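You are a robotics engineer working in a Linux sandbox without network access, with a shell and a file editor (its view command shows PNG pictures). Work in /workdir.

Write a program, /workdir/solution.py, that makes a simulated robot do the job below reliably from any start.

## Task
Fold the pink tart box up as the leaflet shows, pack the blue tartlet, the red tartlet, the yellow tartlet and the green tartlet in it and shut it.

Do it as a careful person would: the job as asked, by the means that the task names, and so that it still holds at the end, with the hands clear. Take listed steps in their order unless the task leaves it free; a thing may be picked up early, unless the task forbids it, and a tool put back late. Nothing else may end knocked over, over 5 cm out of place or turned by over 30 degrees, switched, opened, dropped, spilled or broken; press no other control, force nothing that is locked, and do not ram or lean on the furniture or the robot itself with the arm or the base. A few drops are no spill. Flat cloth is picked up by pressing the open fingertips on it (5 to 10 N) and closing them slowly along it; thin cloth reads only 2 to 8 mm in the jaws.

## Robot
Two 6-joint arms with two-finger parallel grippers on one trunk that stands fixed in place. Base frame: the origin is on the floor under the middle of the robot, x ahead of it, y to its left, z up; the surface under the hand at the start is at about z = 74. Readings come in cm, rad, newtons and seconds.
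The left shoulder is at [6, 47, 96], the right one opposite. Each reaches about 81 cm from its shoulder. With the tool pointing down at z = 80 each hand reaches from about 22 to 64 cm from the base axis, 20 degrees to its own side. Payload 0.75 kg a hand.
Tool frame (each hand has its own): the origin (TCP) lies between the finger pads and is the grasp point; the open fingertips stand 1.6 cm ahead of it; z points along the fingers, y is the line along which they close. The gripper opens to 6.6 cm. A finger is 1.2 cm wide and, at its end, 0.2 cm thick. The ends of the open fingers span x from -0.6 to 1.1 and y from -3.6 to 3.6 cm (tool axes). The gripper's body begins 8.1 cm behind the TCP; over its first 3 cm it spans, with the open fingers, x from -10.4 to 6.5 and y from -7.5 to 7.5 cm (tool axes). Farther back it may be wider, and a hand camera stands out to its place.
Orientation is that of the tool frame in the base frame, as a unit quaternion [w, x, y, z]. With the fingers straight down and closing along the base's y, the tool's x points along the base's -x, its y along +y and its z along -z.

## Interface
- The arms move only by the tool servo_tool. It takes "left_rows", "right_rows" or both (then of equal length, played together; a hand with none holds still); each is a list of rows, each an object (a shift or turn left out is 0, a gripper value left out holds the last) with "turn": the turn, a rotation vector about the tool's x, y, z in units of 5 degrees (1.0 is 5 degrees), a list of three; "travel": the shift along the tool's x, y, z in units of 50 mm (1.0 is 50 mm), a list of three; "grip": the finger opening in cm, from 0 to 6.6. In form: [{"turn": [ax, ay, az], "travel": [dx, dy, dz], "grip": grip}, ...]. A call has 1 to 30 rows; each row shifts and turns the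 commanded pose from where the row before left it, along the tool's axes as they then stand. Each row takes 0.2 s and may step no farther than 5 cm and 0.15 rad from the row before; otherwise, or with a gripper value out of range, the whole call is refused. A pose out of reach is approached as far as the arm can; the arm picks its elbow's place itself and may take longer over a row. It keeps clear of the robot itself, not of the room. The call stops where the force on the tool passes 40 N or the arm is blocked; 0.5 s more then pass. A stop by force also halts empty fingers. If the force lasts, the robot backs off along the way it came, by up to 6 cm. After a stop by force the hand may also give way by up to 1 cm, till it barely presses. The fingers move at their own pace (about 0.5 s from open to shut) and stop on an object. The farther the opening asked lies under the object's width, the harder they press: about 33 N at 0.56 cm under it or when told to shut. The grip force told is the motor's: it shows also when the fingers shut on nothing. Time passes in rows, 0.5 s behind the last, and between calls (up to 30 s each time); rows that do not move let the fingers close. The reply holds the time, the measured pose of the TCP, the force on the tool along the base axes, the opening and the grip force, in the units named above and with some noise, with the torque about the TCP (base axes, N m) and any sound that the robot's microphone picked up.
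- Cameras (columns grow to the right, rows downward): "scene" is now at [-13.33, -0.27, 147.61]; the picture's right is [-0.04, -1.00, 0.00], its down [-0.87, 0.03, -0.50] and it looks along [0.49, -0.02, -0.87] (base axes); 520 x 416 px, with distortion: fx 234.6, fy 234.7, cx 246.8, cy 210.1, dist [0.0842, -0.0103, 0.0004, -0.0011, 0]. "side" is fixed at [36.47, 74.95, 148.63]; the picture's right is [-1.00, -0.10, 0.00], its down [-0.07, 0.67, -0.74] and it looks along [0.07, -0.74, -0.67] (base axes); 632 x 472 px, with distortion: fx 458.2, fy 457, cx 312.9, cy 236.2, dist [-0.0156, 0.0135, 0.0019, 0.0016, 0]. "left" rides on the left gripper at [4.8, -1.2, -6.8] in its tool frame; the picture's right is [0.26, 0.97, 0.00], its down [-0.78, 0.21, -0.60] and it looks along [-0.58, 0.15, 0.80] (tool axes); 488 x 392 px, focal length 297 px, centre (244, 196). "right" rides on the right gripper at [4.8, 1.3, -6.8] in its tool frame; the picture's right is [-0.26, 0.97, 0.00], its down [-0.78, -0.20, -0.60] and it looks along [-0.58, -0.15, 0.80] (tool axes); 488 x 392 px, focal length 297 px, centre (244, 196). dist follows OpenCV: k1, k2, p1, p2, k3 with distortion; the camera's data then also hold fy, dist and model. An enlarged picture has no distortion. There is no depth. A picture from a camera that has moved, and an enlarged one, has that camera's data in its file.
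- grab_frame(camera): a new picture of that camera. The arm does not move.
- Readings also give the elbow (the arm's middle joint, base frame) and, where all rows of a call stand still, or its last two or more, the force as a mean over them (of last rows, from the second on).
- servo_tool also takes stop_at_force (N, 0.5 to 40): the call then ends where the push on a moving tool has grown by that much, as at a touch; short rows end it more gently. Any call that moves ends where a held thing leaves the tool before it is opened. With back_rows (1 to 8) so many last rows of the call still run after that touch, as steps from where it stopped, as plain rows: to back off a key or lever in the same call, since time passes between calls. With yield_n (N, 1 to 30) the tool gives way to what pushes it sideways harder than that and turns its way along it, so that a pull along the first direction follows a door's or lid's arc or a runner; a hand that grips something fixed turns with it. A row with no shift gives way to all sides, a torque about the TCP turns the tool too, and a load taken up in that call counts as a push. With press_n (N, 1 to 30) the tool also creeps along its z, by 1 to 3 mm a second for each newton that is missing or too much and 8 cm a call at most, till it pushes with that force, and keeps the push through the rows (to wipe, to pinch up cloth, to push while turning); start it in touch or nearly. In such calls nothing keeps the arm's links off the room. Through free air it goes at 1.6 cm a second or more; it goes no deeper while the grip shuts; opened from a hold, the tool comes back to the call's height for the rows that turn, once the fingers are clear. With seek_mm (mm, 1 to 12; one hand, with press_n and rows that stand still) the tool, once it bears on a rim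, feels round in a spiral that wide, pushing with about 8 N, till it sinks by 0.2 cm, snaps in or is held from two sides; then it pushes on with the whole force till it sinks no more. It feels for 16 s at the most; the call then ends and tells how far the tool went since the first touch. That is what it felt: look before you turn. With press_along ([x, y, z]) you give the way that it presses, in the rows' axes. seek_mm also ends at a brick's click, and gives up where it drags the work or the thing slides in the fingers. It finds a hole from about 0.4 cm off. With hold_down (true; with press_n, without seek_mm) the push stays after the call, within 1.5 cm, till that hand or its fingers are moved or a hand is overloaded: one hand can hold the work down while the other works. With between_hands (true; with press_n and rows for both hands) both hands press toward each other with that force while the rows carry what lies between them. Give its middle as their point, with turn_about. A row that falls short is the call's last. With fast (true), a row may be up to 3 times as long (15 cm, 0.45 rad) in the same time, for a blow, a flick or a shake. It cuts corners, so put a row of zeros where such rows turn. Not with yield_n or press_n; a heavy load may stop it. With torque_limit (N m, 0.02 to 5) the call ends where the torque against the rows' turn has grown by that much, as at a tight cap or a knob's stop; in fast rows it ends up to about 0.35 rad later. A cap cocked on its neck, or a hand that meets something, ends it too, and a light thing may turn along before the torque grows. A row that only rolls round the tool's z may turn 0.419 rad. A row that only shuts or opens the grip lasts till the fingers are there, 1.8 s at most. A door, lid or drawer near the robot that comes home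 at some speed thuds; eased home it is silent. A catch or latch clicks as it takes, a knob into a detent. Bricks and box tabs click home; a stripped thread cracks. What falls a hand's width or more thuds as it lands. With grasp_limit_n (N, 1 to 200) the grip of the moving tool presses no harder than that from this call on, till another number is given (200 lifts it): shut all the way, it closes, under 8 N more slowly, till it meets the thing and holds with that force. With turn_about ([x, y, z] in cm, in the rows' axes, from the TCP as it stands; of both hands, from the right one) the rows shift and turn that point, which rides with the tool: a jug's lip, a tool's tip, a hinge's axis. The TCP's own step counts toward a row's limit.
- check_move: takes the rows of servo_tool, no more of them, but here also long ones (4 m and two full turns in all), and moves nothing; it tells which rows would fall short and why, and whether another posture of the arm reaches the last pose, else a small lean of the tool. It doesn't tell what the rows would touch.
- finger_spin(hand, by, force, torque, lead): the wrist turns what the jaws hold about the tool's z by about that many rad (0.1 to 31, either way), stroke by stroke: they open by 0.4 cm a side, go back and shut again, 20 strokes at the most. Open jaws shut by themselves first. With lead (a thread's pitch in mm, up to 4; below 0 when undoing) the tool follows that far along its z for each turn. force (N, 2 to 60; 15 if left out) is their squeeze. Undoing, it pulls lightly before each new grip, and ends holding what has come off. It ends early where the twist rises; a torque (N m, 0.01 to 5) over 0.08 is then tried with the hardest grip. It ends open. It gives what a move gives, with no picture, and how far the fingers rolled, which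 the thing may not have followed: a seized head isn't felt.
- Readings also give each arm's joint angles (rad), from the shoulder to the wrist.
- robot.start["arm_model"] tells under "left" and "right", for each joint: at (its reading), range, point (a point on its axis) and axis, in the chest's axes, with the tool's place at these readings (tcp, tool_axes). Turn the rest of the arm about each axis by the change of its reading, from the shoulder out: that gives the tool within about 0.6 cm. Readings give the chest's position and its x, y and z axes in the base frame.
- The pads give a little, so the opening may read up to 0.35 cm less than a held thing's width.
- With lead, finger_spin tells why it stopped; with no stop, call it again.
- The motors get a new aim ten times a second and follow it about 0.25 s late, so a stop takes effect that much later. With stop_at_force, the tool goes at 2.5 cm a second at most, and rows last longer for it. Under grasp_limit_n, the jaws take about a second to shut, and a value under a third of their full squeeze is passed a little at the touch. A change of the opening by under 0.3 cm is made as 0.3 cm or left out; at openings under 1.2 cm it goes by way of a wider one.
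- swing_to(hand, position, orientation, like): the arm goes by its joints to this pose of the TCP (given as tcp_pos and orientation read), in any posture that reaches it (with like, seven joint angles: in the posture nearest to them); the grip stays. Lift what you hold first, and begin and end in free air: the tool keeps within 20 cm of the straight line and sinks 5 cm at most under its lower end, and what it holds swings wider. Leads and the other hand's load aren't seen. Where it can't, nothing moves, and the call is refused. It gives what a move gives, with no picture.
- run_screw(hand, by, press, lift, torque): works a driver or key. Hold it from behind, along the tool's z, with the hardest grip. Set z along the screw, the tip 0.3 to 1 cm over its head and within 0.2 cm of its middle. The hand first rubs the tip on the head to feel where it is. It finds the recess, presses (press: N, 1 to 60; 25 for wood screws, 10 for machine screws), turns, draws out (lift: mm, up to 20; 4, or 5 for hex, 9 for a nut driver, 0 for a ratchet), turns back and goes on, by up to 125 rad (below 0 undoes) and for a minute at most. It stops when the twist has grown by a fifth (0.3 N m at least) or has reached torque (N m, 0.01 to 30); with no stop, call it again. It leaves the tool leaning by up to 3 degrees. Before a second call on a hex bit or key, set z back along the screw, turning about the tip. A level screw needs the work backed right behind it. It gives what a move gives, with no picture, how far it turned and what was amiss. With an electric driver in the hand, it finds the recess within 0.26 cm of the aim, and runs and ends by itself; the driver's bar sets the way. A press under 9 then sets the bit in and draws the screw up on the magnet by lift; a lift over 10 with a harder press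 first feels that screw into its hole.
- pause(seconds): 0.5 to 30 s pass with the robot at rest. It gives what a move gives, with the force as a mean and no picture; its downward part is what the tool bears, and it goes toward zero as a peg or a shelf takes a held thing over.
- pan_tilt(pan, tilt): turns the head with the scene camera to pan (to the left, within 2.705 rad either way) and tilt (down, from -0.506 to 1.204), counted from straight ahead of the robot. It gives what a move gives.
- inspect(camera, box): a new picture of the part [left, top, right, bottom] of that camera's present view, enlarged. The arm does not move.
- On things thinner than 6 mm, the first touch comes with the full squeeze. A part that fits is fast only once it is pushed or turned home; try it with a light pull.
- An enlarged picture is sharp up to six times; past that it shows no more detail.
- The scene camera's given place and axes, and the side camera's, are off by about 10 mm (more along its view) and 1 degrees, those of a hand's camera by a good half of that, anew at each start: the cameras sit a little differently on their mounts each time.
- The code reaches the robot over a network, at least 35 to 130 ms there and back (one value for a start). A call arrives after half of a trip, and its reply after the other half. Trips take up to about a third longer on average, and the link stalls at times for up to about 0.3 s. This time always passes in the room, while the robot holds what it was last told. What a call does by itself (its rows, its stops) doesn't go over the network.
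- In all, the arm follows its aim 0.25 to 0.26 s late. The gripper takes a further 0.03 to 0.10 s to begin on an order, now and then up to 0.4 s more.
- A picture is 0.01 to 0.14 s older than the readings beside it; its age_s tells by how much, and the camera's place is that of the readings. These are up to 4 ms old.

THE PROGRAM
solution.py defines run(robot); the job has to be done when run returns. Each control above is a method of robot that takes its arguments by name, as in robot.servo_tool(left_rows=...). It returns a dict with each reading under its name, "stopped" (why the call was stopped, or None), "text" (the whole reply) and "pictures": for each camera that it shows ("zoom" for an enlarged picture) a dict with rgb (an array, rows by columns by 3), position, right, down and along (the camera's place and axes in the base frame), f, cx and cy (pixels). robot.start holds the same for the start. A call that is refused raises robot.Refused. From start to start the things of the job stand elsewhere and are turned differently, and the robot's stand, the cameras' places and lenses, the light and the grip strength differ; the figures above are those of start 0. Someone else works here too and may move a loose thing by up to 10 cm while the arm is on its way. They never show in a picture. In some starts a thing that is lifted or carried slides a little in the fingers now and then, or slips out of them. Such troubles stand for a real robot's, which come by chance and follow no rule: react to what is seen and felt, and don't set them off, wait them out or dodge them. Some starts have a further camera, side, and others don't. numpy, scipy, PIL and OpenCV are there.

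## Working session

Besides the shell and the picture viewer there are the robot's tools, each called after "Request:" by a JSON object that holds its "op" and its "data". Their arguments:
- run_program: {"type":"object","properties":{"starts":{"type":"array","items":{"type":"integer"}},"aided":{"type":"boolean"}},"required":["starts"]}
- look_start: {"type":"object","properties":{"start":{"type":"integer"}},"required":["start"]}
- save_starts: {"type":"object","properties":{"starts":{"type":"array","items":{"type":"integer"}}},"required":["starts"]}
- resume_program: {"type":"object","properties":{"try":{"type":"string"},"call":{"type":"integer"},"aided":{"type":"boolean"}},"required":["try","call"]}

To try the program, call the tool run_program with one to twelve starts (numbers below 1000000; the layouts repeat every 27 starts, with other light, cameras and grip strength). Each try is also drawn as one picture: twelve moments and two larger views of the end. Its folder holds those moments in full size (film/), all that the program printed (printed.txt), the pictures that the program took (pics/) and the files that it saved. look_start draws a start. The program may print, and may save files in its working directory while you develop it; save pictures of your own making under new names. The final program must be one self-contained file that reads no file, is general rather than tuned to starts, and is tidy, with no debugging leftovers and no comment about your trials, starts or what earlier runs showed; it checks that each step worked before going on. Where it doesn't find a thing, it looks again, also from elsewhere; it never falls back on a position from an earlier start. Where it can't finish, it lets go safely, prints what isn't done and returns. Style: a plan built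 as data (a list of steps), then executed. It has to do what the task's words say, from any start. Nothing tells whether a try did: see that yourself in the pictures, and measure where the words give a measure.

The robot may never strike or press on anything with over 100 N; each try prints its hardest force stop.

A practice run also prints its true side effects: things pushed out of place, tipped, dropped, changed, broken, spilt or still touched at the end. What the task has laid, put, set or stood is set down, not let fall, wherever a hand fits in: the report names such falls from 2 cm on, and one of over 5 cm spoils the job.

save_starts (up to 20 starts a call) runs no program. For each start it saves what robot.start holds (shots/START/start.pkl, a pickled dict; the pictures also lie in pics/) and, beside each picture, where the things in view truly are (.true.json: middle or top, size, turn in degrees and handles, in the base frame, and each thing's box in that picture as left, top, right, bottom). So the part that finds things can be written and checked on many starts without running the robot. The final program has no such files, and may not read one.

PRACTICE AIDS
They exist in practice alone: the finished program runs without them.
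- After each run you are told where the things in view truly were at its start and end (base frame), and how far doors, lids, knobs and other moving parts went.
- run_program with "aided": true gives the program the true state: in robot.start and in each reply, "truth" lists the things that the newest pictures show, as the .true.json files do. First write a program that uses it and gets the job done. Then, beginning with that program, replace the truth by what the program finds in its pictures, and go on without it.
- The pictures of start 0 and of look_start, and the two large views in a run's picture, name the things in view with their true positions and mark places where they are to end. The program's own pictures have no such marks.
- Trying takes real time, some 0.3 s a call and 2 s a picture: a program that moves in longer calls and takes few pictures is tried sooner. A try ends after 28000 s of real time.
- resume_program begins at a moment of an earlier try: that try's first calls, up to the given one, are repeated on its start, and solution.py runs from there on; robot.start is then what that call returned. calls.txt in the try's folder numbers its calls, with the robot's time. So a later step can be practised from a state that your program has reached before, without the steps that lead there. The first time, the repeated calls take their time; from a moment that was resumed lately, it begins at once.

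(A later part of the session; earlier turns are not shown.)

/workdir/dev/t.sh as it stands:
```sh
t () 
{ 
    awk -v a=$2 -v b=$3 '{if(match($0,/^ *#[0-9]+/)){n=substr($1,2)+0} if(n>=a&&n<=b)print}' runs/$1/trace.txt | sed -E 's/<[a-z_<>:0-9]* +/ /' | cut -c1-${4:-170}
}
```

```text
truly, parts that move: pink tart box front wall turns from 90 (shut) to 0 (open) degrees: -0 at the start, -0.2 to 90.5 on the way, 89.5 at the end; pink tart box wall top turns from 90 (shut) to 0 (open) degrees: -0 at the start, -0 to 94.1 on the way, 92.7 at the end; pink tart box inner wall turns from 90 (shut) to 0 (open) degrees: -0 at the start, -0 to 134.7 on the way, 86.6 at the end; pink tart box left front ear turns from 90 (shut) to 0 (open) degrees: -0 at the start, -70.4 to 154.5 on the way, 89.6 at the end; pink tart box right front ear turns from 90 (shut) to 0 (open) degrees: -0 at the start, -65.1 to 155 on the way, 89.6 at the end; pink tart box left side turns from 90 (shut) to 0 (open) degrees: -0 at the start, -0 to 158.6 on the way, 90 at the end; pink tart box right side turns from 90 (shut) to 0 (open) degrees: -0 at the start, -0 to 156.8 on the way, 89.9 at the end; pink tart box left lid wing turns from 90 (shut) to 0 (open) degrees: 0 at the start, 0 to 168.4 on the way, 98.6 at the end

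start 360: the program ran to its end; ended at 1361 s after 668 calls; force stops 0; side effects: none; picture: runs/066_start360/film.png
truly, at the start (base frame, cm): pink tart box middle [44.7, -7.7, 74.1], turned 4.0 degrees; blue tartlet middle [33.7, 43.1, 75.4], turned 113.0 degrees; pink tart box inside top [44.7, -7.5, 74.3], turned 4.0 degrees; red tartlet middle [47.9, 47.8, 75.4], turned -178.0 degrees; yellow tartlet middle [51.0, -36.3, 75.4], turned 58.0 degrees; green tartlet middle [31.5, -30.9, 75.4], turned -36.0 degrees; pink tart box left front ear middle [34.6, -19.3, 74.1], turned to -0.0 degrees (shut 90.0, open 0.0); pink tart box left side middle [33.8, -8.6, 74.1], turned to -0.0 degrees (shut 90.0, open 0.0); pink tart box left lid wing middle [33.2, 13.3, 74.1], turned to 0.0 degrees (shut 90.0, open 0.0); pink tart box front wall middle [45.6, -18.7, 74.1], turned to -0.0 degrees (shut 90.0, open 0.0); pink tart box wall top middle [45.8, -21.9, 74.1], turned to -0.0 degrees (shut 90.0, open 0.0); pink tart box left back ear middle [32.9, 2.2, 74.1], turned to 0.0 degrees (shut 90.0, open 0.0); pink tart box inner wall middle [46.1, -25.0, 74.1], turned to -0.0 degrees (shut 90.0, open 0.0); pink tart box lid middle [43.1, 13.7, 74.1], turned to 0.0 degrees (shut 90.0, open 0.0); pink tart box lid flap middle [42.3, 23.7, 74.1], turned to 0.0 degrees (shut 90.0, open 0.0); pink tart box back wall middle [43.9, 3.3, 74.1], turned to -0.0 degrees (shut 90.0, open 0.0)
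truly, at the end (base frame, cm): pink tart box middle [39.9, -3.6, 74.1], turned 1.0 degrees; blue tartlet middle [43.6, -5.6, 75.7], turned 17.0 degrees; pink tart box inside top [39.9, -3.4, 74.3], turned 1.0 degrees; red tartlet middle [37.0, -5.5, 75.7], turned 154.0 degrees; yellow tartlet middle [43.1, 0.9, 75.7], turned 99.0 degrees; green tartlet middle [36.4, 0.7, 75.7], turned 83.0 degrees; pink tart box wall top middle [40.0, -11.5, 79.8], turned to 93.2 degrees (shut 90.0, open 0.0); pink tart box left front ear middle [34.8, -11.5, 77.0], turned to 89.6 degrees (shut 90.0, open 0.0); pink tart box front wall middle [40.0, -11.8, 77.0], turned to 89.5 degrees (shut 90.0, open 0.0); pink tart box inner wall middle [40.0, -11.1, 77.0], turned to 86.0 degrees (shut 90.0, open 0.0); pink tart box lid flap middle [40.0, -10.6, 77.2], turned to 86.7 degrees (shut 90.0, open 0.0); pink tart box right front ear middle [45.2, -11.4, 77.0], turned to 89.6 degrees (shut 90.0, open 0.0); pink tart box left side middle [31.7, -3.7, 77.0], turned to 89.8 degrees (shut 90.0, open 0.0); pink tart box left lid wing middle [32.1, -3.3, 77.5], turned to 88.5 degrees (shut 90.0, open 0.0); pink tart box lid middle [39.8, -2.9, 79.7], turned to 93.2 degrees (shut 90.0, open 0.0); pink tart box left back ear middle [34.5, 4.1, 77.0], turned to 90.0 degrees (shut 90.0, open 0.0)
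truly, parts that move: pink tart box left front ear turns from 90 (shut) to 0 (open) degrees: -0 at the start, -37.1 to 156.9 on the way, 89.6 at the end; pink tart box left side turns from 90 (shut) to 0 (open) degrees: -0 at the start, -0 to 149.1 on the way, 89.8 at the end; pink tart box left lid wing turns from 90 (shut) to 0 (open) degrees: 0 at the start, 0 to 161.1 on the way, 88.5 at the end; pink tart box front wall turns from 90 (shut) to 0 (open) degrees: -0 at the start, -0.1 to 90.5 on the way, 89.5 at the end; pink tart box wall top turns from 90 (shut) to 0 (open) degrees: -0 at the start, -0 to 94.1 on the way, 93.2 at the end; pink tart box left back ear turns from 90 (shut) to 0 (open) degrees: 0 at the start, -37.1 to 154.9 on the way, 90 at the end; pink tart box inner wall turns from 90 (shut) to 0 (open) degrees: -0 at the start, -0 to 130.1 on the way, 86 at the end; pink tart box lid turns from 90 (shut) to 0 (open) degrees: 0 at the start, -0.4 to 93.5 on the way, 93.2 at the end

start 363: the program ran to its end; ended at 1271 s after 618 calls; force stops 0; side effects: none; picture: runs/066_start363/film.png
truly, at the start (base frame, cm): pink tart box middle [38.2, -4.5, 74.1], turned -29.0 degrees; blue tartlet middle [52.0, 34.9, 75.4], turned 134.0 degrees; pink tart box inside top [38.2, -4.3, 74.3], turned -29.0 degrees; red tartlet middle [39.0, 41.4, 75.4], turned 83.0 degrees; yellow tartlet middle [47.5, -36.9, 75.4], turned 42.0 degrees; green tartlet middle [37.8, -32.9, 75.4], turned 172.0 degrees; pink tart box right front ear middle [42.5, -19.2, 74.1], turned to -0.0 degrees (shut 90.0, open 0.0); pink tart box front wall middle [32.8, -14.1, 74.1], turned to -0.0 degrees (shut 90.0, open 0.0); pink tart box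 wall top middle [31.2, -16.9, 74.1], turned to -0.0 degrees (shut 90.0, open 0.0); pink tart box right side middle [47.8, -9.8, 74.1], turned to -0.0 degrees (shut 90.0, open 0.0); pink tart box inner wall middle [29.7, -19.6, 74.1], turned to -0.0 degrees (shut 90.0, open 0.0); pink tart box left lid wing middle [40.2, 19.5, 74.1], turned to 0.0 degrees (shut 90.0, open 0.0); pink tart box left back ear middle [33.8, 10.3, 74.1], turned to 0.0 degrees (shut 90.0, open 0.0); pink tart box left front ear middle [23.3, -8.5, 74.1], turned to -0.0 degrees (shut 90.0, open 0.0); pink tart box left side middle [28.5, 0.9, 74.1], turned to -0.0 degrees (shut 90.0, open 0.0); pink tart box lid middle [48.7, 14.3, 74.1], turned to 0.0 degrees (shut 90.0, open 0.0)
truly, at the end (base frame, cm): pink tart box middle [40.0, -3.6, 74.1], turned 2.0 degrees; blue tartlet middle [43.3, -5.3, 75.7], turned 74.0 degrees; pink tart box inside top [40.0, -3.4, 74.3], turned 2.0 degrees; red tartlet middle [36.9, -5.7, 75.7], turned 43.0 degrees; yellow tartlet middle [36.4, 0.4, 75.7], turned 154.0 degrees; green tartlet middle [42.9, 0.8, 75.7], turned 154.0 degrees; pink tart box wall top middle [40.3, -11.4, 79.8], turned to 93.1 degrees (shut 90.0, open 0.0); pink tart box left front ear middle [35.1, -11.6, 77.0], turned to 89.6 degrees (shut 90.0, open 0.0); pink tart box front wall middle [40.3, -11.8, 77.0], turned to 89.5 degrees (shut 90.0, open 0.0); pink tart box inner wall middle [40.3, -11.1, 77.0], turned to 86.1 degrees (shut 90.0, open 0.0); pink tart box lid flap middle [40.3, -10.6, 76.8], turned to 85.5 degrees (shut 90.0, open 0.0); pink tart box right front ear middle [45.5, -11.2, 77.0], turned to 89.6 degrees (shut 90.0, open 0.0); pink tart box left side middle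 [31.9, -3.9, 77.0], turned to 89.9 degrees (shut 90.0, open 0.0); pink tart box left back ear middle [34.5, 4.0, 77.0], turned to 90.4 degrees (shut 90.0, open 0.0); pink tart box back wall middle [39.7, 4.7, 77.0], turned to 88.0 degrees (shut 90.0, open 0.0); pink tart box left lid wing middle [32.3, -3.4, 77.3], turned to 89.4 degrees (shut 90.0, open 0.0)
truly, parts that move: pink tart box right front ear turns from 90 (shut) to 0 (open) degrees: -0 at the start, -67.7 to 153.8 on the way, 89.6 at the end; pink tart box front wall turns from 90 (shut) to 0 (open) degrees: -0 at the start, -0.2 to 90.5 on the way, 89.5 at the end; pink tart box wall top turns from 90 (shut) to 0 (open) degrees: -0 at the start, -2.6 to 94.5 on the way, 93.1 at the end; pink tart box right side turns from 90 (shut) to 0 (open) degrees: -0 at the start, -0 to 158 on the way, 89.9 at the end; pink tart box inner wall turns from 90 (shut) to 0 (open) degrees: -0 at the start, -0 to 136 on the way, 86.1 at the end; pink tart box left lid wing turns from 90 (shut) to 0 (open) degrees: 0 at the start, 0 to 166.3 on the way, 89.4 at the end; pink tart box left back ear turns from 90 (shut) to 0 (open) degrees: 0 at the start, -58.2 to 153.1 on the way, 90.4 at the end; pink tart box left front ear turns from 90 (shut) to 0 (open) degrees: -0 at the start, -58.2 to 155.9 on the way, 89.6 at the end

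start 367: the program ran to its end; ended at 1206 s after 578 calls; force stops 5, the hardest at 45 N; side effects: none; picture: runs/066_start367/film.png
truly, at the start (base frame, cm): pink tart box middle [35.0, -8.8, 74.1], turned -34.0 degrees; blue tartlet middle [31.5, 23.4, 75.4], turned -21.0 degrees; pink tart box inside top [35.1, -8.6, 74.3], turned -34.0 degrees; red tartlet middle [48.0, 38.8, 75.4], turned -50.0 degrees; yellow tartlet middle [34.0, -40.5, 75.4], turned -60.0 degrees; green tartlet middle [44.6, -42.2, 75.4], turned 45.0 degrees; pink tart box left back ear middle [31.9, 6.3, 74.1], turned to 0.0 degrees (shut 90.0, open 0.0); pink tart box front wall middle [28.9, -17.9, 74.1], turned to -0.0 degrees (shut 90.0, open 0.0); pink tart box left lid wing middle [39.1, 14.9, 74.1], turned to 0.0 degrees (shut 90.0, open 0.0); pink tart box wall top middle [27.1, -20.6, 74.1], turned to -0.0 degrees (shut 90.0, open 0.0); pink tart box inner wall middle [25.3, -23.2, 74.1], turned to -0.0 degrees (shut 90.0, open 0.0); pink tart box back wall middle [41.2, 0.4, 74.1], turned to -0.0 degrees (shut 90.0, open 0.0); pink tart box right front ear middle [38.1, -23.9, 74.1], turned to -0.0 degrees (shut 90.0, open 0.0); pink tart box lid middle [47.1, 9.1, 74.1], turned to 0.0 degrees (shut 90.0, open 0.0); pink tart box left front ear middle [19.9, -11.5, 74.1], turned to -0.0 degrees (shut 90.0, open 0.0); pink tart box left side middle [25.9, -2.6, 74.1], turned to -0.0 degrees (shut 90.0, open 0.0)
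truly, at the end (base frame, cm): pink tart box middle [39.9, -1.9, 74.1], turned -1.0 degrees; blue tartlet middle [35.4, 40.7, 75.4], turned 1.0 degrees; pink tart box inside top [39.9, -1.8, 74.3], turned -1.0 degrees; red tartlet middle [48.0, 38.8, 75.4], turned -50.0 degrees; yellow tartlet middle [34.0, -40.5, 75.4], turned -60.0 degrees; green tartlet middle [44.6, -42.2, 75.4], turned 45.0 degrees; pink tart box lid flap middle [40.5, 29.0, 77.6], turned to 28.9 degrees (shut 90.0, open 0.0); pink tart box left lid wing middle [30.4, 20.0, 75.4], turned to 0.8 degrees (shut 90.0, open 0.0); pink tart box lid middle [40.3, 19.5, 75.3], turned to 4.0 degrees (shut 90.0, open 0.0); pink tart box right lid wing middle [47.6, 19.5, 77.5], turned to 100.1 degrees (shut 90.0, open 0.0); pink tart box wall top middle [39.7, -9.8, 79.9], turned to 81.0 degrees (shut 90.0, open 0.0); pink tart box left front ear middle [34.5, -9.7, 77.0], turned to 89.6 degrees (shut 90.0, open 0.0); pink tart box front wall middle [39.7, -10.1, 77.0], turned to 89.6 degrees (shut 90.0, open 0.0); pink tart box inner wall middle [39.7, -9.4, 77.1], turned to 98.2 degrees (shut 90.0, open 0.0); pink tart box right front ear middle [44.9, -9.9, 77.0], turned to 89.6 degrees (shut 90.0, open 0.0); pink tart box back wall middle [40.1, 9.1, 74.3], turned to 2.7 degrees (shut 90.0, open 0.0)
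truly, parts that move: pink tart box left back ear turns from 90 (shut) to 0 (open) degrees: 0 at the start, -51.7 to 153.7 on the way, 90.4 at the end; pink tart box front wall turns from 90 (shut) to 0 (open) degrees: -0 at the start, -0.2 to 90.5 on the way, 89.6 at the end; pink tart box left lid wing turns from 90 (shut) to 0 (open) degrees: 0 at the start, 0 to 0.9 on the way, 0.8 at the end; pink tart box wall top turns from 90 (shut) to 0 (open) degrees: -0 at the start, -2.6 to 82.6 on the way, 81 at the end; pink tart box inner wall turns from 90 (shut) to 0 (open) degrees: -0 at the start, -0 to 135.6 on the way, 98.2 at the end; pink tart box back wall turns from 90 (shut) to 0 (open) degrees: -0 at the start, -0.7 to 90.5 on the way, 2.7 at the end; pink tart box right front ear turns from 90 (shut) to 0 (open) degrees: -0 at the start, -71.3 to 157.9 on the way, 89.6 at the end; pink tart box lid turns from 90 (shut) to 0 (open) degrees: 0 at the start, -0.4 to 6.8 on the way, 4 at the end

start 371: the program ran to its end; ended at 1478 s after 740 calls; force stops 0; side effects: none; picture: runs/066_start371/film.png
truly, at the start (base frame, cm): pink tart box middle [27.7, 0.2, 74.1], turned -12.0 degrees; blue tartlet middle [43.9, 37.4, 75.4], turned -78.0 degrees; pink tart box inside top [27.7, 0.4, 74.3], turned -12.0 degrees; red tartlet middle [37.8, 45.2, 75.4], turned 79.0 degrees; yellow tartlet middle [34.5, -32.4, 75.4], turned 144.0 degrees; green tartlet middle [51.7, -22.7, 75.4], turned -15.0 degrees; pink tart box right front ear middle [36.3, -12.6, 74.1], turned to -0.0 degrees (shut 90.0, open 0.0); pink tart box right side middle [38.5, -2.0, 74.1], turned to -0.0 degrees (shut 90.0, open 0.0); pink tart box front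 wall middle [25.4, -10.6, 74.1], turned to -0.0 degrees (shut 90.0, open 0.0); pink tart box wall top middle [24.8, -13.7, 74.1], turned to -0.0 degrees (shut 90.0, open 0.0); pink tart box inner wall middle [24.1, -16.8, 74.1], turned to -0.0 degrees (shut 90.0, open 0.0); pink tart box lid middle [32.1, 21.3, 74.1], turned to 0.0 degrees (shut 90.0, open 0.0); pink tart box lid flap middle [34.2, 31.1, 74.1], turned to 0.0 degrees (shut 90.0, open 0.0); pink tart box right lid wing middle [41.9, 19.6, 74.1], turned to 0.0 degrees (shut 90.0, open 0.0); pink tart box left lid wing middle [22.5, 23.7, 74.1], turned to 0.0 degrees (shut 90.0, open 0.0); pink tart box right back ear middle [40.7, 8.5, 74.1], turned to 0.0 degrees (shut 90.0, open 0.0)
truly, at the end (base frame, cm): pink tart box middle [38.9, -3.2, 74.1], turned 2.0 degrees; blue tartlet middle [41.8, -4.7, 75.7], turned -140.0 degrees; pink tart box inside top [38.9, -3.0, 74.3], turned 2.0 degrees; red tartlet middle [35.2, -5.0, 75.7], turned -99.0 degrees; yellow tartlet middle [41.6, 1.1, 75.7], turned 130.0 degrees; green tartlet middle [35.0, 0.9, 75.7], turned 66.0 degrees; pink tart box wall top middle [39.3, -11.0, 79.8], turned to 92.8 degrees (shut 90.0, open 0.0); pink tart box left front ear middle [34.1, -11.2, 77.0], turned to 89.6 degrees (shut 90.0, open 0.0); pink tart box front wall middle [39.3, -11.3, 77.0], turned to 89.5 degrees (shut 90.0, open 0.0); pink tart box inner wall middle [39.2, -10.6, 77.0], turned to 86.5 degrees (shut 90.0, open 0.0); pink tart box lid flap middle [39.2, -10.2, 77.0], turned to 85.9 degrees (shut 90.0, open 0.0); pink tart box right front ear middle [44.5, -10.8, 77.0], turned to 89.6 degrees (shut 90.0, open 0.0); pink tart box back wall middle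 [38.6, 5.1, 77.0], turned to 87.9 degrees (shut 90.0, open 0.0); pink tart box left back ear middle [33.4, 4.4, 77.0], turned to 90.0 degrees (shut 90.0, open 0.0); box leaflet middle [63.7, 14.8, 87.3], turned -102.0 degrees; pink tart box right back ear middle [43.8, 4.9, 77.0], turned to 89.8 degrees (shut 90.0, open 0.0)
truly, parts that move: pink tart box right front ear turns from 90 (shut) to 0 (open) degrees: -0 at the start, -71.5 to 155.4 on the way, 89.6 at the end; pink tart box right side turns from 90 (shut) to 0 (open) degrees: -0 at the start, -0 to 159 on the way, 90.1 at the end; pink tart box front wall turns from 90 (shut) to 0 (open) degrees: -0 at the start, -0.2 to 90.5 on the way, 89.5 at the end; pink tart box wall top turns from 90 (shut) to 0 (open) degrees: -0 at the start, -1.2 to 94.2 on the way, 92.8 at the end; pink tart box inner wall turns from 90 (shut) to 0 (open) degrees: -0 at the start, -0 to 134.2 on the way, 86.5 at the end; pink tart box lid turns from 90 (shut) to 0 (open) degrees: 0 at the start, -0.4 to 93.9 on the way, 93.9 at the end; pink tart box lid flap turns from 90 (shut) to 0 (open) degrees: 0 at the start, -32.6 to 122.4 on the way, 85.9 at the end; pink tart box right lid wing turns from 90 (shut) to 0 (open) degrees: 0 at the start, 0 to 163.1 on the way, 95.5 at the end

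start 374: the program ran to its end; ended at 1414 s after 697 calls; force stops 0; side effects: none; picture: runs/066_start374/film.png
truly, at the start (base frame, cm): pink tart box middle [47.2, -3.0, 74.1], turned 21.0 degrees; blue tartlet middle [56.4, 22.4, 75.4], turned 117.0 degrees; pink tart box inside top [47.1, -2.8, 74.3], turned 21.0 degrees; red tartlet middle [58.9, 39.8, 75.4], turned 66.0 degrees; yellow tartlet middle [40.6, -24.2, 75.4], turned -99.0 degrees; green tartlet middle [30.7, -18.7, 75.4], turned 159.0 degrees; pink tart box left front ear middle [40.7, -16.9, 74.1], turned to -0.0 degrees (shut 90.0, open 0.0); pink tart box wall top middle [52.2, -16.3, 74.1], turned to -0.0 degrees (shut 90.0, open 0.0); pink tart box front wall middle [51.1, -13.3, 74.1], turned to -0.0 degrees (shut 90.0, open 0.0); pink tart box left side middle [36.9, -6.9, 74.1], turned to -0.0 degrees (shut 90.0, open 0.0); pink tart box inner wall middle [53.3, -19.2, 74.1], turned to -0.0 degrees (shut 90.0, open 0.0); pink tart box left lid wing middle [30.2, 14.0, 74.1], turned to 0.0 degrees (shut 90.0, open 0.0); pink tart box left back ear middle [33.1, 3.2, 74.1], turned to 0.0 degrees (shut 90.0, open 0.0); pink tart box right front ear middle [61.3, -9.1, 74.1], turned to -0.0 degrees (shut 90.0, open 0.0); pink tart box lid middle [39.6, 17.2, 74.1], turned to 0.0 degrees (shut 90.0, open 0.0); pink tart box back wall middle [43.3, 7.3, 74.1], turned to -0.0 degrees (shut 90.0, open 0.0)
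truly, at the end (base frame, cm): pink tart box middle [40.6, -3.6, 74.1], turned 2.0 degrees; blue tartlet middle [44.3, -4.9, 75.7], turned 49.0 degrees; pink tart box inside top [40.5, -3.4, 74.3], turned 2.0 degrees; red tartlet middle [38.0, -5.8, 75.7], turned 54.0 degrees; yellow tartlet middle [37.2, 0.9, 75.7], turned -5.0 degrees; green tartlet middle [43.5, 1.2, 75.7], turned 123.0 degrees; pink tart box wall top middle [40.9, -11.4, 79.8], turned to 92.6 degrees (shut 90.0, open 0.0); pink tart box left front ear middle [35.6, -11.6, 77.0], turned to 89.6 degrees (shut 90.0, open 0.0); pink tart box front wall middle [40.9, -11.7, 77.0], turned to 89.5 degrees (shut 90.0, open 0.0); pink tart box inner wall middle [40.9, -11.0, 77.0], turned to 86.7 degrees (shut 90.0, open 0.0); pink tart box lid flap middle [40.8, -10.6, 77.1], turned to 86.3 degrees (shut 90.0, open 0.0); pink tart box right front ear middle [46.1, -11.2, 77.0], turned to 89.6 degrees (shut 90.0, open 0.0); pink tart box left back ear middle [35.0, 4.1, 77.0], turned to 89.9 degrees (shut 90.0, open 0.0); pink tart box back wall middle [40.2, 4.7, 77.0], turned to 87.9 degrees (shut 90.0, open 0.0); pink tart box left side middle [32.4, -3.9, 77.0], turned to 89.7 degrees (shut 90.0, open 0.0); pink tart box left lid wing middle [32.8, -3.4, 77.4], turned to 89.6 degrees (shut 90.0, open 0.0)
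truly, parts that move: pink tart box left front ear turns from 90 (shut) to 0 (open) degrees: -0 at the start, -39.6 to 158 on the way, 89.6 at the end; pink tart box wall top turns from 90 (shut) to 0 (open) degrees: -0 at the start, -0 to 94.1 on the way, 92.6 at the end; pink tart box front wall turns from 90 (shut) to 0 (open) degrees: -0 at the start, -0.1 to 90.6 on the way, 89.5 at the end; pink tart box left side turns from 90 (shut) to 0 (open) degrees: -0 at the start, -0 to 149.7 on the way, 89.7 at the end; pink tart box inner wall turns from 90 (shut) to 0 (open) degrees: -0 at the start, -0 to 135.5 on the way, 86.7 at the end; pink tart box left lid wing turns from 90 (shut) to 0 (open) degrees: 0 at the start, 0 to 172 on the way, 89.6 at the end; pink tart box left back ear turns from 90 (shut) to 0 (open) degrees: 0 at the start, -39.5 to 154 on the way, 89.9 at the end; pink tart box right front ear turns from 90 (shut) to 0 (open) degrees: -0 at the start, -58.5 to 157.1 on the way, 89.6 at the end

start 375: the program ran to its end; ended at 1246 s after 607 calls; force stops 0; side effects: none; picture: runs/066_start375/film.png
truly, at the start (base frame, cm): pink tart box middle [41.1, -7.4, 74.1], turned -7.0 degrees; blue tartlet middle [54.7, 37.8, 75.4], turned -136.0 degrees; pink tart box inside top [41.1, -7.3, 74.3], turned -7.0 degrees; red tartlet middle [31.7, 29.9, 75.4], turned -167.0 degrees; yellow tartlet middle [38.2, -37.0, 75.4], turned 125.0 degrees; green tartlet middle [56.9, -28.4, 75.4], turned -146.0 degrees; pink tart box wall top middle [39.2, -21.5, 74.1], turned to -0.0 degrees (shut 90.0, open 0.0); pink tart box inner wall middle [38.8, -24.6, 74.1], turned to -0.0 degrees (shut 90.0, open 0.0); pink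 tart box front wall middle [39.7, -18.4, 74.1], turned to -0.0 degrees (shut 90.0, open 0.0); pink tart box left front ear middle [28.8, -16.7, 74.1], turned to -0.0 degrees (shut 90.0, open 0.0); pink tart box right front ear middle [50.6, -19.5, 74.1], turned to -0.0 degrees (shut 90.0, open 0.0); pink tart box left side middle [30.2, -6.0, 74.1], turned to -0.0 degrees (shut 90.0, open 0.0); pink tart box left back ear middle [31.6, 4.7, 74.1], turned to 0.0 degrees (shut 90.0, open 0.0); pink tart box left lid wing middle [34.1, 15.5, 74.1], turned to 0.0 degrees (shut 90.0, open 0.0); pink tart box right side middle [52.0, -8.9, 74.1], turned to -0.0 degrees (shut 90.0, open 0.0); pink tart box lid middle [43.9, 13.9, 74.1], turned to 0.0 degrees (shut 90.0, open 0.0)
truly, at the end (base frame, cm): pink tart box middle [39.4, -3.6, 74.1], turned 2.0 degrees; blue tartlet middle [42.5, -5.2, 75.7], turned -179.0 degrees; pink tart box inside top [39.3, -3.5, 74.3], turned 2.0 degrees; red tartlet middle [36.1, -5.6, 75.7], turned 166.0 degrees; yellow tartlet middle [42.5, 0.8, 75.7], turned 132.0 degrees; green tartlet middle [35.9, 0.6, 75.7], turned -27.0 degrees; pink tart box wall top middle [39.6, -11.5, 79.8], turned to 92.5 degrees (shut 90.0, open 0.0); pink tart box left front ear middle [34.4, -11.7, 77.0], turned to 89.6 degrees (shut 90.0, open 0.0); pink tart box front wall middle [39.7, -11.8, 77.0], turned to 89.5 degrees (shut 90.0, open 0.0); pink tart box inner wall middle [39.6, -11.1, 77.0], turned to 86.7 degrees (shut 90.0, open 0.0); pink tart box lid flap middle [39.6, -10.6, 76.9], turned to 85.6 degrees (shut 90.0, open 0.0); pink tart box right front ear middle [44.8, -11.3, 77.0], turned to 89.6 degrees (shut 90.0, open 0.0); pink tart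 box left side middle [31.2, -3.9, 77.0], turned to 90.0 degrees (shut 90.0, open 0.0); pink tart box left lid wing middle [31.6, -3.5, 77.3], turned to 89.2 degrees (shut 90.0, open 0.0); pink tart box lid middle [39.3, -2.9, 79.6], turned to 94.2 degrees (shut 90.0, open 0.0); pink tart box left back ear middle [33.9, 4.0, 77.0], turned to 90.1 degrees (shut 90.0, open 0.0)
truly, parts that move: pink tart box wall top turns from 90 (shut) to 0 (open) degrees: -0 at the start, -2.5 to 94.1 on the way, 92.5 at the end; pink tart box inner wall turns from 90 (shut) to 0 (open) degrees: -0 at the start, -0 to 137.8 on the way, 86.7 at the end; pink tart box front wall turns from 90 (shut) to 0 (open) degrees: -0 at the start, -0.2 to 90.6 on the way, 89.5 at the end; pink tart box left front ear turns from 90 (shut) to 0 (open) degrees: -0 at the start, -58.1 to 156.9 on the way, 89.6 at the end; pink tart box right front ear turns from 90 (shut) to 0 (open) degrees: -0 at the start, -72.6 to 155.6 on the way, 89.6 at the end; pink tart box left side turns from 90 (shut) to 0 (open) degrees: -0 at the start, -0 to 154.7 on the way, 90 at the end; pink tart box left back ear turns from 90 (shut) to 0 (open) degrees: 0 at the start, -58.1 to 155 on the way, 90.1 at the end; pink tart box left lid wing turns from 90 (shut) to 0 (open) degrees: 0 at the start, 0 to 157.6 on the way, 89.2 at the end
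```

```bash
cd /workdir; rm -rf keep/fin066; cp -r fin keep/fin066; grep -E "FAILED|x[234] |REFUSED|no room|posture|Traceback|Error" runs/066_*/log.txt | sed 's/runs.066_start//; s/.log.txt//; s/(the readings.*one//' | cut -c1-150; cat dev/prystat.py; python3 dev/prystat.py 066 | tail -30 | cut -c1-200
```

```text
351:   FAILED the blue tartlet is no longer where it was @ sight_tartlet:1677<w_sight:2046<ta
351:2 #30 t118 ets out of the way x2 40.2,-17.7,353 
351:   FAILED a move was cut short: stopped in row 1 (left hand): the arm was blocked (arm near the other arm); the commanded pose is now the measured
351:12 #298 t743  and lock its tabs x2 frw=90(90) wt=86(93) iw=94(86) bw=0(-0) 39.8,-4.7,363 
351:   FAILED the lid slipped from the fingers @ shut_lid:1513<action:2091<carry_ou
351:21 #626 t1402 shut the lid x2 lid=93(94) flap=70(85) fw=97(96) nw=91(90) 40.1,-3.9,359 
353:   FAILED the left hand has no room @ choose:936<w_choose:2036<crease:11
353:   no room [array([ 0.7,  3.6, 11.8,  3.6, -0.8,  2.1, -0.6, 29.6]), array([ 0.3,  3.8,  9. ,  5.4, -0.1,  2. , -0.9, 29.7]), array([ 1.2,  3.4, 1
353:15 #419 t1006 ease the near wing x2 nw=96(95) 39.8,-2.3,360 
355:6 #129 t371 d up the near side x2 ns=92(92) 39.7,-4.2,0 
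355:   #385 servo_tool ["left hand out of reach, approached as far as the arm can: row 1 (row 1: the arm can't take that pose from this posture; short
356:11 #241 t571  up the front wall x2 frw=50(49) 39.6,3.6,178 
356:   FAILED the green tartlet is no longer where it was @ sight_tartlet:1677<w_sight:2046<ta
356:20 #571 t1176  the green tartlet x2 39.7,2.9,178 
356:   FAILED the lid slipped from the fingers @ shut_lid:1513<action:2091<carry_ou
356:21 #608 t1379 shut the lid x2 lid=93(94) flap=93(85) fw=98(98) nw=92(91) 40.0,3.7,180 
357:   FAILED the lid did not follow the hand @ raise_back:1403<action:2091<carry_
357:   FAILED the lid did not follow the hand @ raise_back:1403<action:2091<carry_
357:13 #324 t1006 k wall and the lid x3 bw=1(1) lid=7(2) 39.2,-1.5,3 
357:   FAILED the near wing's edge could not be lifted @ pry:1163<crease:1202<action:2091<c
357:   FAILED the near wing's edge could not be lifted @ pry:1163<crease:1202<action:2091<c
357:   FAILED the near wing's edge could not be lifted @ pry:1163<crease:1202<action:2091<c
357:   FAILED the near wing's edge could not be lifted @ pry:1163<crease:1202<action:2091<c
357:15 #502 t1805 ease the near wing x4 nw=-1(1) 39.7,-1.2,2 the near wing's edge could not be lifted
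358:   FAILED the blue tartlet is no longer where it was @ sight_tartlet:1677<w_sight:2046<ta
358:17 #453 t960 k the blue tartlet x2 39.7,3.7,177 
360:   FAILED the near wing's edge could not be lifted @ pry:1163<crease:1202<action:2091<c
360:15 #376 t994 ease the near wing x2 nw=97(95) 40.0,-2.8,-2 
360:   FAILED the green tartlet has slipped from the fingers @ carry_tartlet:1728<pack:1828<actio
360:   posture green 0.92 [ 32.23 -22.54  74.9 ] 0 0 1s {'name': 'green tartlet', 'centre': [32.3, -22.2, 75.4], 'size': [5.4, 5.4, 2.9], 'yaw': -6.0,
360:20 #568 t1224  the green tartlet x2 39.3,-3.5,0 
363:   FAILED the green tartlet is no longer where it was @ sight_tartlet:1677<w_sight:2046<ta
363:20 #509 t1058  the green tartlet x2 39.6,-2.8,362 
363:   FAILED the lid slipped from the fingers @ shut_lid:1513<action:2091<carry_ou
363:21 #547 t1267 shut the lid x2 lid=93(94) flap=101(86) fw=100(100) nw=91(89) 40.1,-3.7,362 
367:   FAILED the blue tartlet is no longer where it was @ sight_tartlet:1677<w_sight:2046<ta
367:2 #30 t88 ets out of the way x2 34.9,-8.6,326 
367:   FAILED a move was cut short: stopped in row 4 (right hand): the force on the tool passed its limit at 40 N  @ raise_back:1391<action:2091<carry
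367:13 #318 t847 k wall and the lid x2 bw=-0(1) lid=7(2) 39.1,-1.4,362 
367:   FAILED a move was cut short: stopped in row 12 (left hand): the force on the tool passed its limit at 42 N  @ pry:1147<crease:1202<action:2091<
367:   FAILED a move was cut short: stopped in row 1 (left hand): the force on the tool passed its limit at 45 N  @ pry:1152<crease:1202<action:2091<c
367:   FAILED a move was cut short: stopped in row 12 (left hand): the force on the tool passed its limit at 40 N  @ pry:1147<crease:1202<action:2091<
367:   FAILED a move was cut short: stopped in row 12 (left hand): the force on the tool passed its limit at 40 N  @ pry:1147<crease:1202<action:2091<
367:15 #476 t1201 ease the near wing x4 nw=-0(1) 39.4,-1.8,359 a move was cut short: stopped in row 12 (left hand): the force on the tool passed its l
371:   FAILED the right hand has no room @ choose:936<w_choose:2036<tuck:1231
371:   no room [array([ 0.9,  3.9,  8.3,  9. ,  9. ,  1.8, -5.2, 16.7]), array([ 0.8,  3.8, 10.1,  6.9,  8.6,  1.9, -5.2, 16.5])]
371:8 #231 t484 the near front ear x2 nfe=95(93) 39.4,-4.3,361 
371:   #428 servo_tool ["left hand out of reach, approached as far as the arm can: row 1 (row 1: the arm can't take that pose from this posture; short
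371:   FAILED the left hand has no room @ choose:936<w_choose:2036<crease:11
371:   no room [array([ 0.7,  3.6, 11.9,  3.5, -1. ,  2.1, -0.5, 16.7]), array([ 0.4,  3.8,  9.2,  5.3, -0.1,  2. , -0.8, 16.8]), array([ 1.3,  3.4, 1
371:15 #489 t1137 ease the near wing x2 nw=97(96) 38.6,-2.0,360 
374:3 #97 t269 y the blank square x2 40.1,-4.0,3 
374:15 #446 t1072 ease the near wing x2 nw=105(103) 39.5,-2.2,1 
import re,glob,sys,collections
rows=[]
for d in sorted(sum((glob.glob(f'runs/{r}_*') for r in sys.argv[1:]),[])):
    L=open(d+'/trace.txt').read().split('\n'); ang={}; how=''; cur=[]
    for l in L:
        if 'choose' in l: how=l.split('choose')[1].split(') [')[0].replace('array','').replace(' ','')[:40]
        if '|' in l:
            for k,v in re.findall(r'(\w+)=(-?\d+)(?= |$)',l.split('|')[1]): ang[k]=int(v)
        m=re.match(r'#(\d+) pry:(\d+)\S* +([LR]) (\S+) e(\S+) g(\S+) P(\d+) F(\d+)',l)
        if m and int(m[7])>=10:
            x,y,z=map(float,m[4].split(','))
            k='iw' if y<-12 else ('fw' if x>0 else 'nw') if 18<y<28 else 'flap' if y>28 else 'fs' if x>0 else 'ns'
            cur.append((m[1],k,m[5],float(m[6]),ang.get(k,0)+(ang.get('wt',0) if k=='iw' else 0),m[8]))
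        elif cur and 'pry' in l:
            rows.append((cur[0][1],d[5:],cur[0][0],how,cur)); cur=[]
by=collections.defaultdict(list)
for r in rows: by[r[0]].append(r)
for k,rs in by.items():
    ok=[r for r in rs if r[4][-1][4]>20 and len(r[4])>=4]
    print(k,len(ok),'/',len(rs),'ok widths',min(r[4][-1][3] for r in ok),max(r[4][-1][3] for r in ok),'angles',min(r[4][-1][4] for r in ok),max(r[4][-1][4] for r in ok),collections.Counter(r[3] for r in ok).most_common(3))
    for r in rs:
        if r not in ok or (k=='fw' and '-v' in sys.argv): print('   ' if r in ok else ' X ',r[1],r[2],r[3][:14],r[4][0][2],' '.join('%.2f/%d'%(c[3],c[4]) for c in r[4]),r[4][-1][2])
import numpy as np
np.set_printoptions(precision=2,suppress=True,linewidth=200)
for k,rs in by.items():
  for name,sel in (('ok',lambda r:r[4][-1][4]>20),('bad',lambda r:r[4][-1][4]<=20)):
    e=np.array([[[*map(float,c[2].split(',')),c[3],float(c[5])] for c in r[4][:4]] for r in rs if len(r[4])>=4 and sel(r)])
    if len(e): print(k,name,len(e),' | '.join(str(v) for v in e.mean(0)),'sd',e[:,3,:2].std(0))
fs 12 / 12 ok widths 5.37 5.81 angles 26 32 [('(32,(0,-12,-90),([8.16,-3.5,0.14])', 9), ('(32,(0,-20,-90),([8.16,-3.5,0.14])', 2), ('(27,(0,-12,-90),([8.16,-3.5,0.14])', 1)]
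fw 12 / 20 ok widths 3.89 5.62 angles 31 43 [('(32,(0,30,90),([7.7,23.5,0.14])', 9), ('(32,(0,5,90),([7.7,23.5,0.14])', 3)]
 X  066_start353 384 (32,(0,30,90), 0.2,0.1,-0.0 6.25/0 5.66/4 5.62/13 3.29/1 -0.3,0.8,-0.7
 X  066_start356 379 (32,(0,30,90), 0.4,0.0,0.1 6.11/0 5.99/4 5.08/0 3.44/0 -0.3,0.6,-0.6
 X  066_start357 454 (32,(0,30,90), 0.2,0.2,-0.1 6.30/1 6.22/4 6.17/13 3.29/0 -0.5,0.6,-0.8
 X  066_start357 468 (32,(0,30,90), 0.2,0.2,-0.1 6.42/0 6.38/5 6.33/13 3.29/0 -0.4,0.8,-0.8
 X  066_start360 339 (32,(0,30,90), 0.2,0.2,-0.1 6.26/1 5.86/5 5.63/13 3.76/8 -0.2,1.0,-0.7
 X  066_start367 431 (32,(0,30,90), 0.5,0.1,0.2 6.12/0 6.03/4 5.97/13 3.48/0 -0.2,0.7,-0.5
 X  066_start367 443 (32,(0,30,90), 0.4,0.1,0.1 6.30/0 6.15/5 6.09/14 3.51/4 -0.3,0.7,-0.5
 X  066_start371 455 (32,(0,30,90), 0.2,0.2,-0.2 6.29/1 5.94/6 5.86/13 3.28/2 -0.4,0.8,-0.9
ns 8 / 8 ok widths 5.63 6.14 angles 33 42 [('(32,(0,-12,-90),([-8.16,-3.5,0.14])', 8)]
iw 4 / 4 ok widths 6.08 6.36 angles 33 35 [('(0,0,0', 4)]
flap 2 / 2 ok widths 3.34 5.89 angles 39 72 [('(-10,0,0', 2)]
nw 3 / 11 ok widths 4.85 5.74 angles 33 40 [('(32,(0,30,90),([-7.7,25.,0.14])', 1), ('(32,(0,30,90),([-7.7,23.5,0.14])', 1), ('(32,(0,25,90),([-7.7,23.5,0.14])', 1)]
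 X  066_start357 601 (32,(0,25,90), -0.6,0.2,-0.1 6.53/1 5.97/4 5.92/12 3.29/0 -0.3,0.5,-0.7
 X  066_start357 613 (32,(0,25,90), -0.6,0.2,-0.1 6.48/0 5.89/3 4.51/1 3.23/1 -0.4,0.5,-0.8
 X  066_start357 626 (32,(0,25,90), -0.7,0.2,-0.1 6.48/1 5.97/4 4.46/2 3.23/2 -0.3,0.5,-0.8
 X  066_start357 670 (32,(0,25,90), -0.7,0.1,-0.1 6.53/1 5.96/3 5.89/11 3.31/0 -0.1,0.4,-0.7
 X  066_start357 684 (32,(0,25,90), -0.7,0.2,-0.1 6.55/0 6.00/3 4.92/1 3.30/1 -0.1,0.4,-0.8
 X  066_start360 396 (32,(0,30,90), -0.7,0.0,-0.2 6.34/0 5.59/2 4.30/2 3.46/2 -0.3,0.3,-0.8
 X  066_start360 410 (32,(0,30,90), -0.7,0.1,-0.1 6.40/2 5.75/5 5.56/13 3.44/3 -0.3,0.4,-0.7
 X  066_start375 402 (32,(0,25,90), -0.5,0.2,-0.2 6.38/1 6.02/4 5.98/12 3.58/0 -0.1,0.4,-0.8
fs ok 12 [ 0.33 -0.19  0.07  6.59 13.17] | [ 0.57 -0.67 -0.01  5.8  21.08] | [ 0.53 -0.84 -0.06  5.72 19.92] | [ 0.5  -1.28 -0.17  5.55 16.33] sd [0.17 0.16]
fw ok 12 [ 0.28  0.17 -0.01  6.36 14.  ] | [ 0.42  0.59 -0.04  5.86 16.75] | [ 0.39  0.73 -0.08  5.8  16.58] | [ 0.51  1.41 -0.22  4.91 15.08] sd [0.13 0.31]
fw bad 8 [ 0.29  0.14 -0.01  6.26 13.38] | [ 0.34  0.54 -0.09  6.03 14.38] | [ 0.3   0.7  -0.09  5.84 14.5 ] | [-0.32  0.75 -0.69  3.42  8.38] sd [0.1  0.12]
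ns ok 8 [-0.5   0.06 -0.04  6.57 18.12] | [-0.39  0.06 -0.1   6.12 18.12] | [-0.4   0.06 -0.12  6.05 19.12] | [-0.38  0.14 -0.16  5.86 23.5 ] sd [0.08 0.12]
iw ok 4 [ 0.12 -0.43 -0.1   6.59 19.75] | [ 0.12 -0.35 -0.15  6.45 18.5 ] | [ 0.12 -0.33 -0.12  6.41 21.  ] | [ 0.12 -0.33 -0.15  6.21 24.75] sd [0.08 0.08]
flap ok 2 [ 0.15  0.45  0.05  6.3  20.5 ] | [ 0.1   0.05 -0.05  5.41 16.5 ] | [ 0.1  -0.05 -0.1   5.25 17.5 ] | [ 0.15  0.1  -0.35  4.62 21.  ] sd [0.05 0.  ]
nw ok 3 [-0.43  0.03 -0.17  6.38 21.33] | [-0.43  0.07 -0.2   5.95 15.33] | [-0.4   0.1  -0.23  5.9  18.  ] | [-0.53  0.07 -0.37  5.34 22.  ] sd [0.34 0.17]
nw bad 8 [-0.65  0.15 -0.12  6.46 23.5 ] | [-0.46  0.2  -0.15  5.89 14.75] | [-0.28  0.24 -0.23  5.19 13.38] | [-0.24  0.42 -0.76  3.36  8.5 ] sd [0.11 0.07]
```

```bash
cd /workdir; . dev/t.sh; for r in 357 367; do echo "== $r"; a=$(grep -E "^15 #" runs/066_start$r/log.txt | awk '{print substr($2,2)}'); t 066_start$r $a $((a+28)) 120 | grep -v "|  $" ; t 066_start$r $a $((a+28)) 120 | grep -E "pry:114[79]|pry:1152" | head -5;  done
```

```text
== 357
#503 look 41.3,-2.2,7.9 v124/5 err 0.04,-0.16,-0.1  WRONG iw=96(92) 0.3s
#504 rise:957 R -1.9,16.2,12.5 e0.4,-0.3,0.0 g0.00 P0 F4 | lid=4 bw=0 nw=1 box=41.2,-2.6,8 
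#505 travel:972 L -3.2,44.7,22.9 e-0.3,0.0,0.4 g5.54 P0 F6 | wt=87 
#507 look 41.2,-2.8,8.7 v226/1 err -0.03,-0.15,0.7  WRONG nfe=94(90) wt=82(87) iw=96(92) ffe=96(90) 0.2s
   choose ((0, 1), 10, 0) [ 3.1  1.7 14.7 19.9 22.2  1.2 20.2 18.5]
   choose ((0, 18), 10, 90) [ 1.9  3.1 14.6  9.4  3.6  2.8 16.3 18.5]
#514 look 41.2,-2.8,8.6 v186/2 err -0.05,-0.16,0.6  WRONG iw=97(92) wt=82(87) 0.3s
#515 drag:1076 L 1.1,18.9,1.5 e0.1,0.1,0.2 g0.00 P0 F4 R -1.5,1.9,1.4 e-0.4,0.0,0.0 g0.00 P0 F4 | box=40.7,-1.4,4 
#516 look 40.7,-1.6,4.3 v183/3 err -0.04,-0.24,0.3  WRONG iw=97(92) wt=81(87) nfe=94(90) 0.3s
#517 drag:1076 L 0.2,17.6,1.6 e0.2,-0.1,0.4 g0.00 P0 F5 R -1.3,0.8,1.4 e-0.4,0.1,0.1 g0.00 P0 F5 | box=40.6,-1.4,4 
#518 look 40.6,-1.7,4.1 v184/3 err -0.03,-0.26,0.1  WRONG iw=97(92) wt=81(87) nfe=94(90) 0.3s
#519 drag:1076 L 0.1,17.7,1.6 e0.1,0.0,0.3 g0.00 P0 F5 R -1.1,0.8,1.4 e-0.4,0.1,0.0 g0.00 P0 F4 | box=40.5,-1.5,4 
#520 look 40.5,-1.7,4.0 v185/2 err -0.03,-0.19,0.0  WRONG iw=97(92) wt=81(87) nfe=94(90) 0.2s
#522 look 40.4,-1.7,4.0 v184/4 err -0.08,-0.20,-0.0  WRONG iw=97(92) wt=81(87) nfe=94(90) 0.2s
#523 drag:1076 L 0.2,17.8,1.6 e0.1,0.1,0.3 g0.00 P0 F6 R -0.9,0.8,1.5 e-0.3,0.0,0.1 g0.00 P0 F5 | box=40.4,-1.5,4 
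#524 look 40.4,-1.7,3.9 v184/2 err -0.02,-0.20,-0.1  WRONG iw=97(92) wt=81(87) nfe=94(90) 0.2s
#526 look 40.3,-1.7,3.9 v183/3 err -0.06,-0.21,-0.1  WRONG iw=97(92) wt=81(87) nfe=94(90) 0.2s
#527 drag:1076 L 0.4,17.7,1.7 e0.2,-0.0,0.4 g0.00 P0 F4 R -1.0,0.8,1.6 e-0.5,0.0,0.2 g0.00 P0 F7 | box=40.3,-1.5,4 
#528 look 40.3,-1.7,3.7 v186/4 err -0.02,-0.22,-0.3  WRONG iw=98(92) wt=81(87) nfe=94(90) 0.3s
== 367
#477 look 41.0,-2.6,363.6 v146/1 err -0.11,0.11,0.6  WRONG ns=95(90) iw=92(98) 0.2s
#478 slide:1087 R -4.6,17.8,0.9 e-1.0,0.6,0.4 g0.00 P14 F25 | bw=0 nw=1 flap=29 box=38.7,-0.9,5 
#479 look 38.7,-0.8,364.8 v121/0 err -0.02,0.06,-0.2  WRONG ns=95(90) iw=92(98) 0.2s
   choose (32, (0, 30, 90), array([-7.7 , 23.5 ,  0.14])) [ 1.1  3.9  5.6  9.9  1.1  1.7  0.5 23.4]
   #483 servo_tool ['stopped in row 12 (left hand): the force on the tool passed its limit at 42 N (the readings are fro
   FAILED a move was cut short: stopped in row 12 (left hand): the force on the tool passed its limit at 42 N (the readi
#483 pry:1147 L -9.8,22.8,0.5 e0.0,0.0,0.0 g6.24 P0 F12 | box=38.8,-1.0,5 
#484 open_by:987 L -9.6,22.7,0.6 e0.2,-0.2,0.1 g6.54 P0 F4 R -1.9,16.2,1.4 e0.2,0.2,0.5 g1.50 P0 F9 | lid=1 box=38.8,-1.
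#485 ease_off:990 L -9.2,22.2,1.4 e0.2,-0.2,0.0 g6.54 P0 F4 R -1.8,16.6,2.8 e0.0,0.2,0.2 g1.50 P0 F9 | lid=3 
#486 open_by:987 L -9.2,22.2,1.4 e0.2,-0.3,0.1 g6.54 P0 F5 R -1.6,16.6,3.1 e0.2,0.2,0.5 g6.60 P0 F9 | lid=4 
#487 rise:957 L -9.3,22.0,13.0 e0.1,-0.5,0.1 g6.54 P0 F5 R -1.8,16.5,13.0 e0.0,0.1,0.3 g6.60 P0 F3 | wt=81 
#490 look 38.7,-0.9,364.2 v219/4 err -0.09,0.15,0.2 nw=-1 WRONG nfe=97(90) iw=92(98) 1.0s
#491 look 38.7,-0.9,364.2 v229/4 err -0.08,0.14,0.2 nw=-0 WRONG nfe=97(90) iw=92(98) 1.1s
#492 look 38.7,-0.9,364.2 v228/4 err -0.08,0.15,0.2  WRONG flap=33(29) nfe=97(90) iw=92(98) 0.2s
#493 look 38.7,-0.9,364.2 v229/4 err -0.06,0.15,0.2  WRONG nfe=98(90) iw=92(98) 0.3s
   choose ((0, 1), 10, 0) [ 3.2  1.7 14.8 19.7 21.4  1.2 19.2 22.1]
   choose ((0, 18), 10, 90) [ 1.6  3.1 14.8  9.5  2.3  2.8 14.4 22.6]
#500 look 38.7,-0.9,364.2 v185/4 err -0.05,0.14,0.2  WRONG iw=92(98) 0.3s
#501 drag:1076 L 2.1,16.9,0.9 e0.3,0.1,-0.4 g0.00 P0 F5 R 1.2,-0.5,1.3 e0.1,-0.3,-0.0 g0.00 P0 F4 | lid=3 box=40.5,-2.1,
#502 look 40.4,-1.9,363.4 v193/4 err -0.10,0.16,0.4  WRONG iw=92(98) 0.3s
#503 drag:1076 L 0.2,18.0,1.0 e0.2,0.1,-0.3 g0.00 P0 F5 R -0.9,1.0,1.4 e-0.3,0.0,0.0 g0.00 P0 F4 | box=40.3,-2.0,4 
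#504 look 40.3,-1.9,363.7 v191/5 err -0.05,0.13,-0.3  WRONG iw=92(98) 0.3s
#483 pry:1147 L -9.8,22.8,0.5 e0.0,0.0,0.0 g6.24 P0 F12 | box=38.8,-1.0,5 
```

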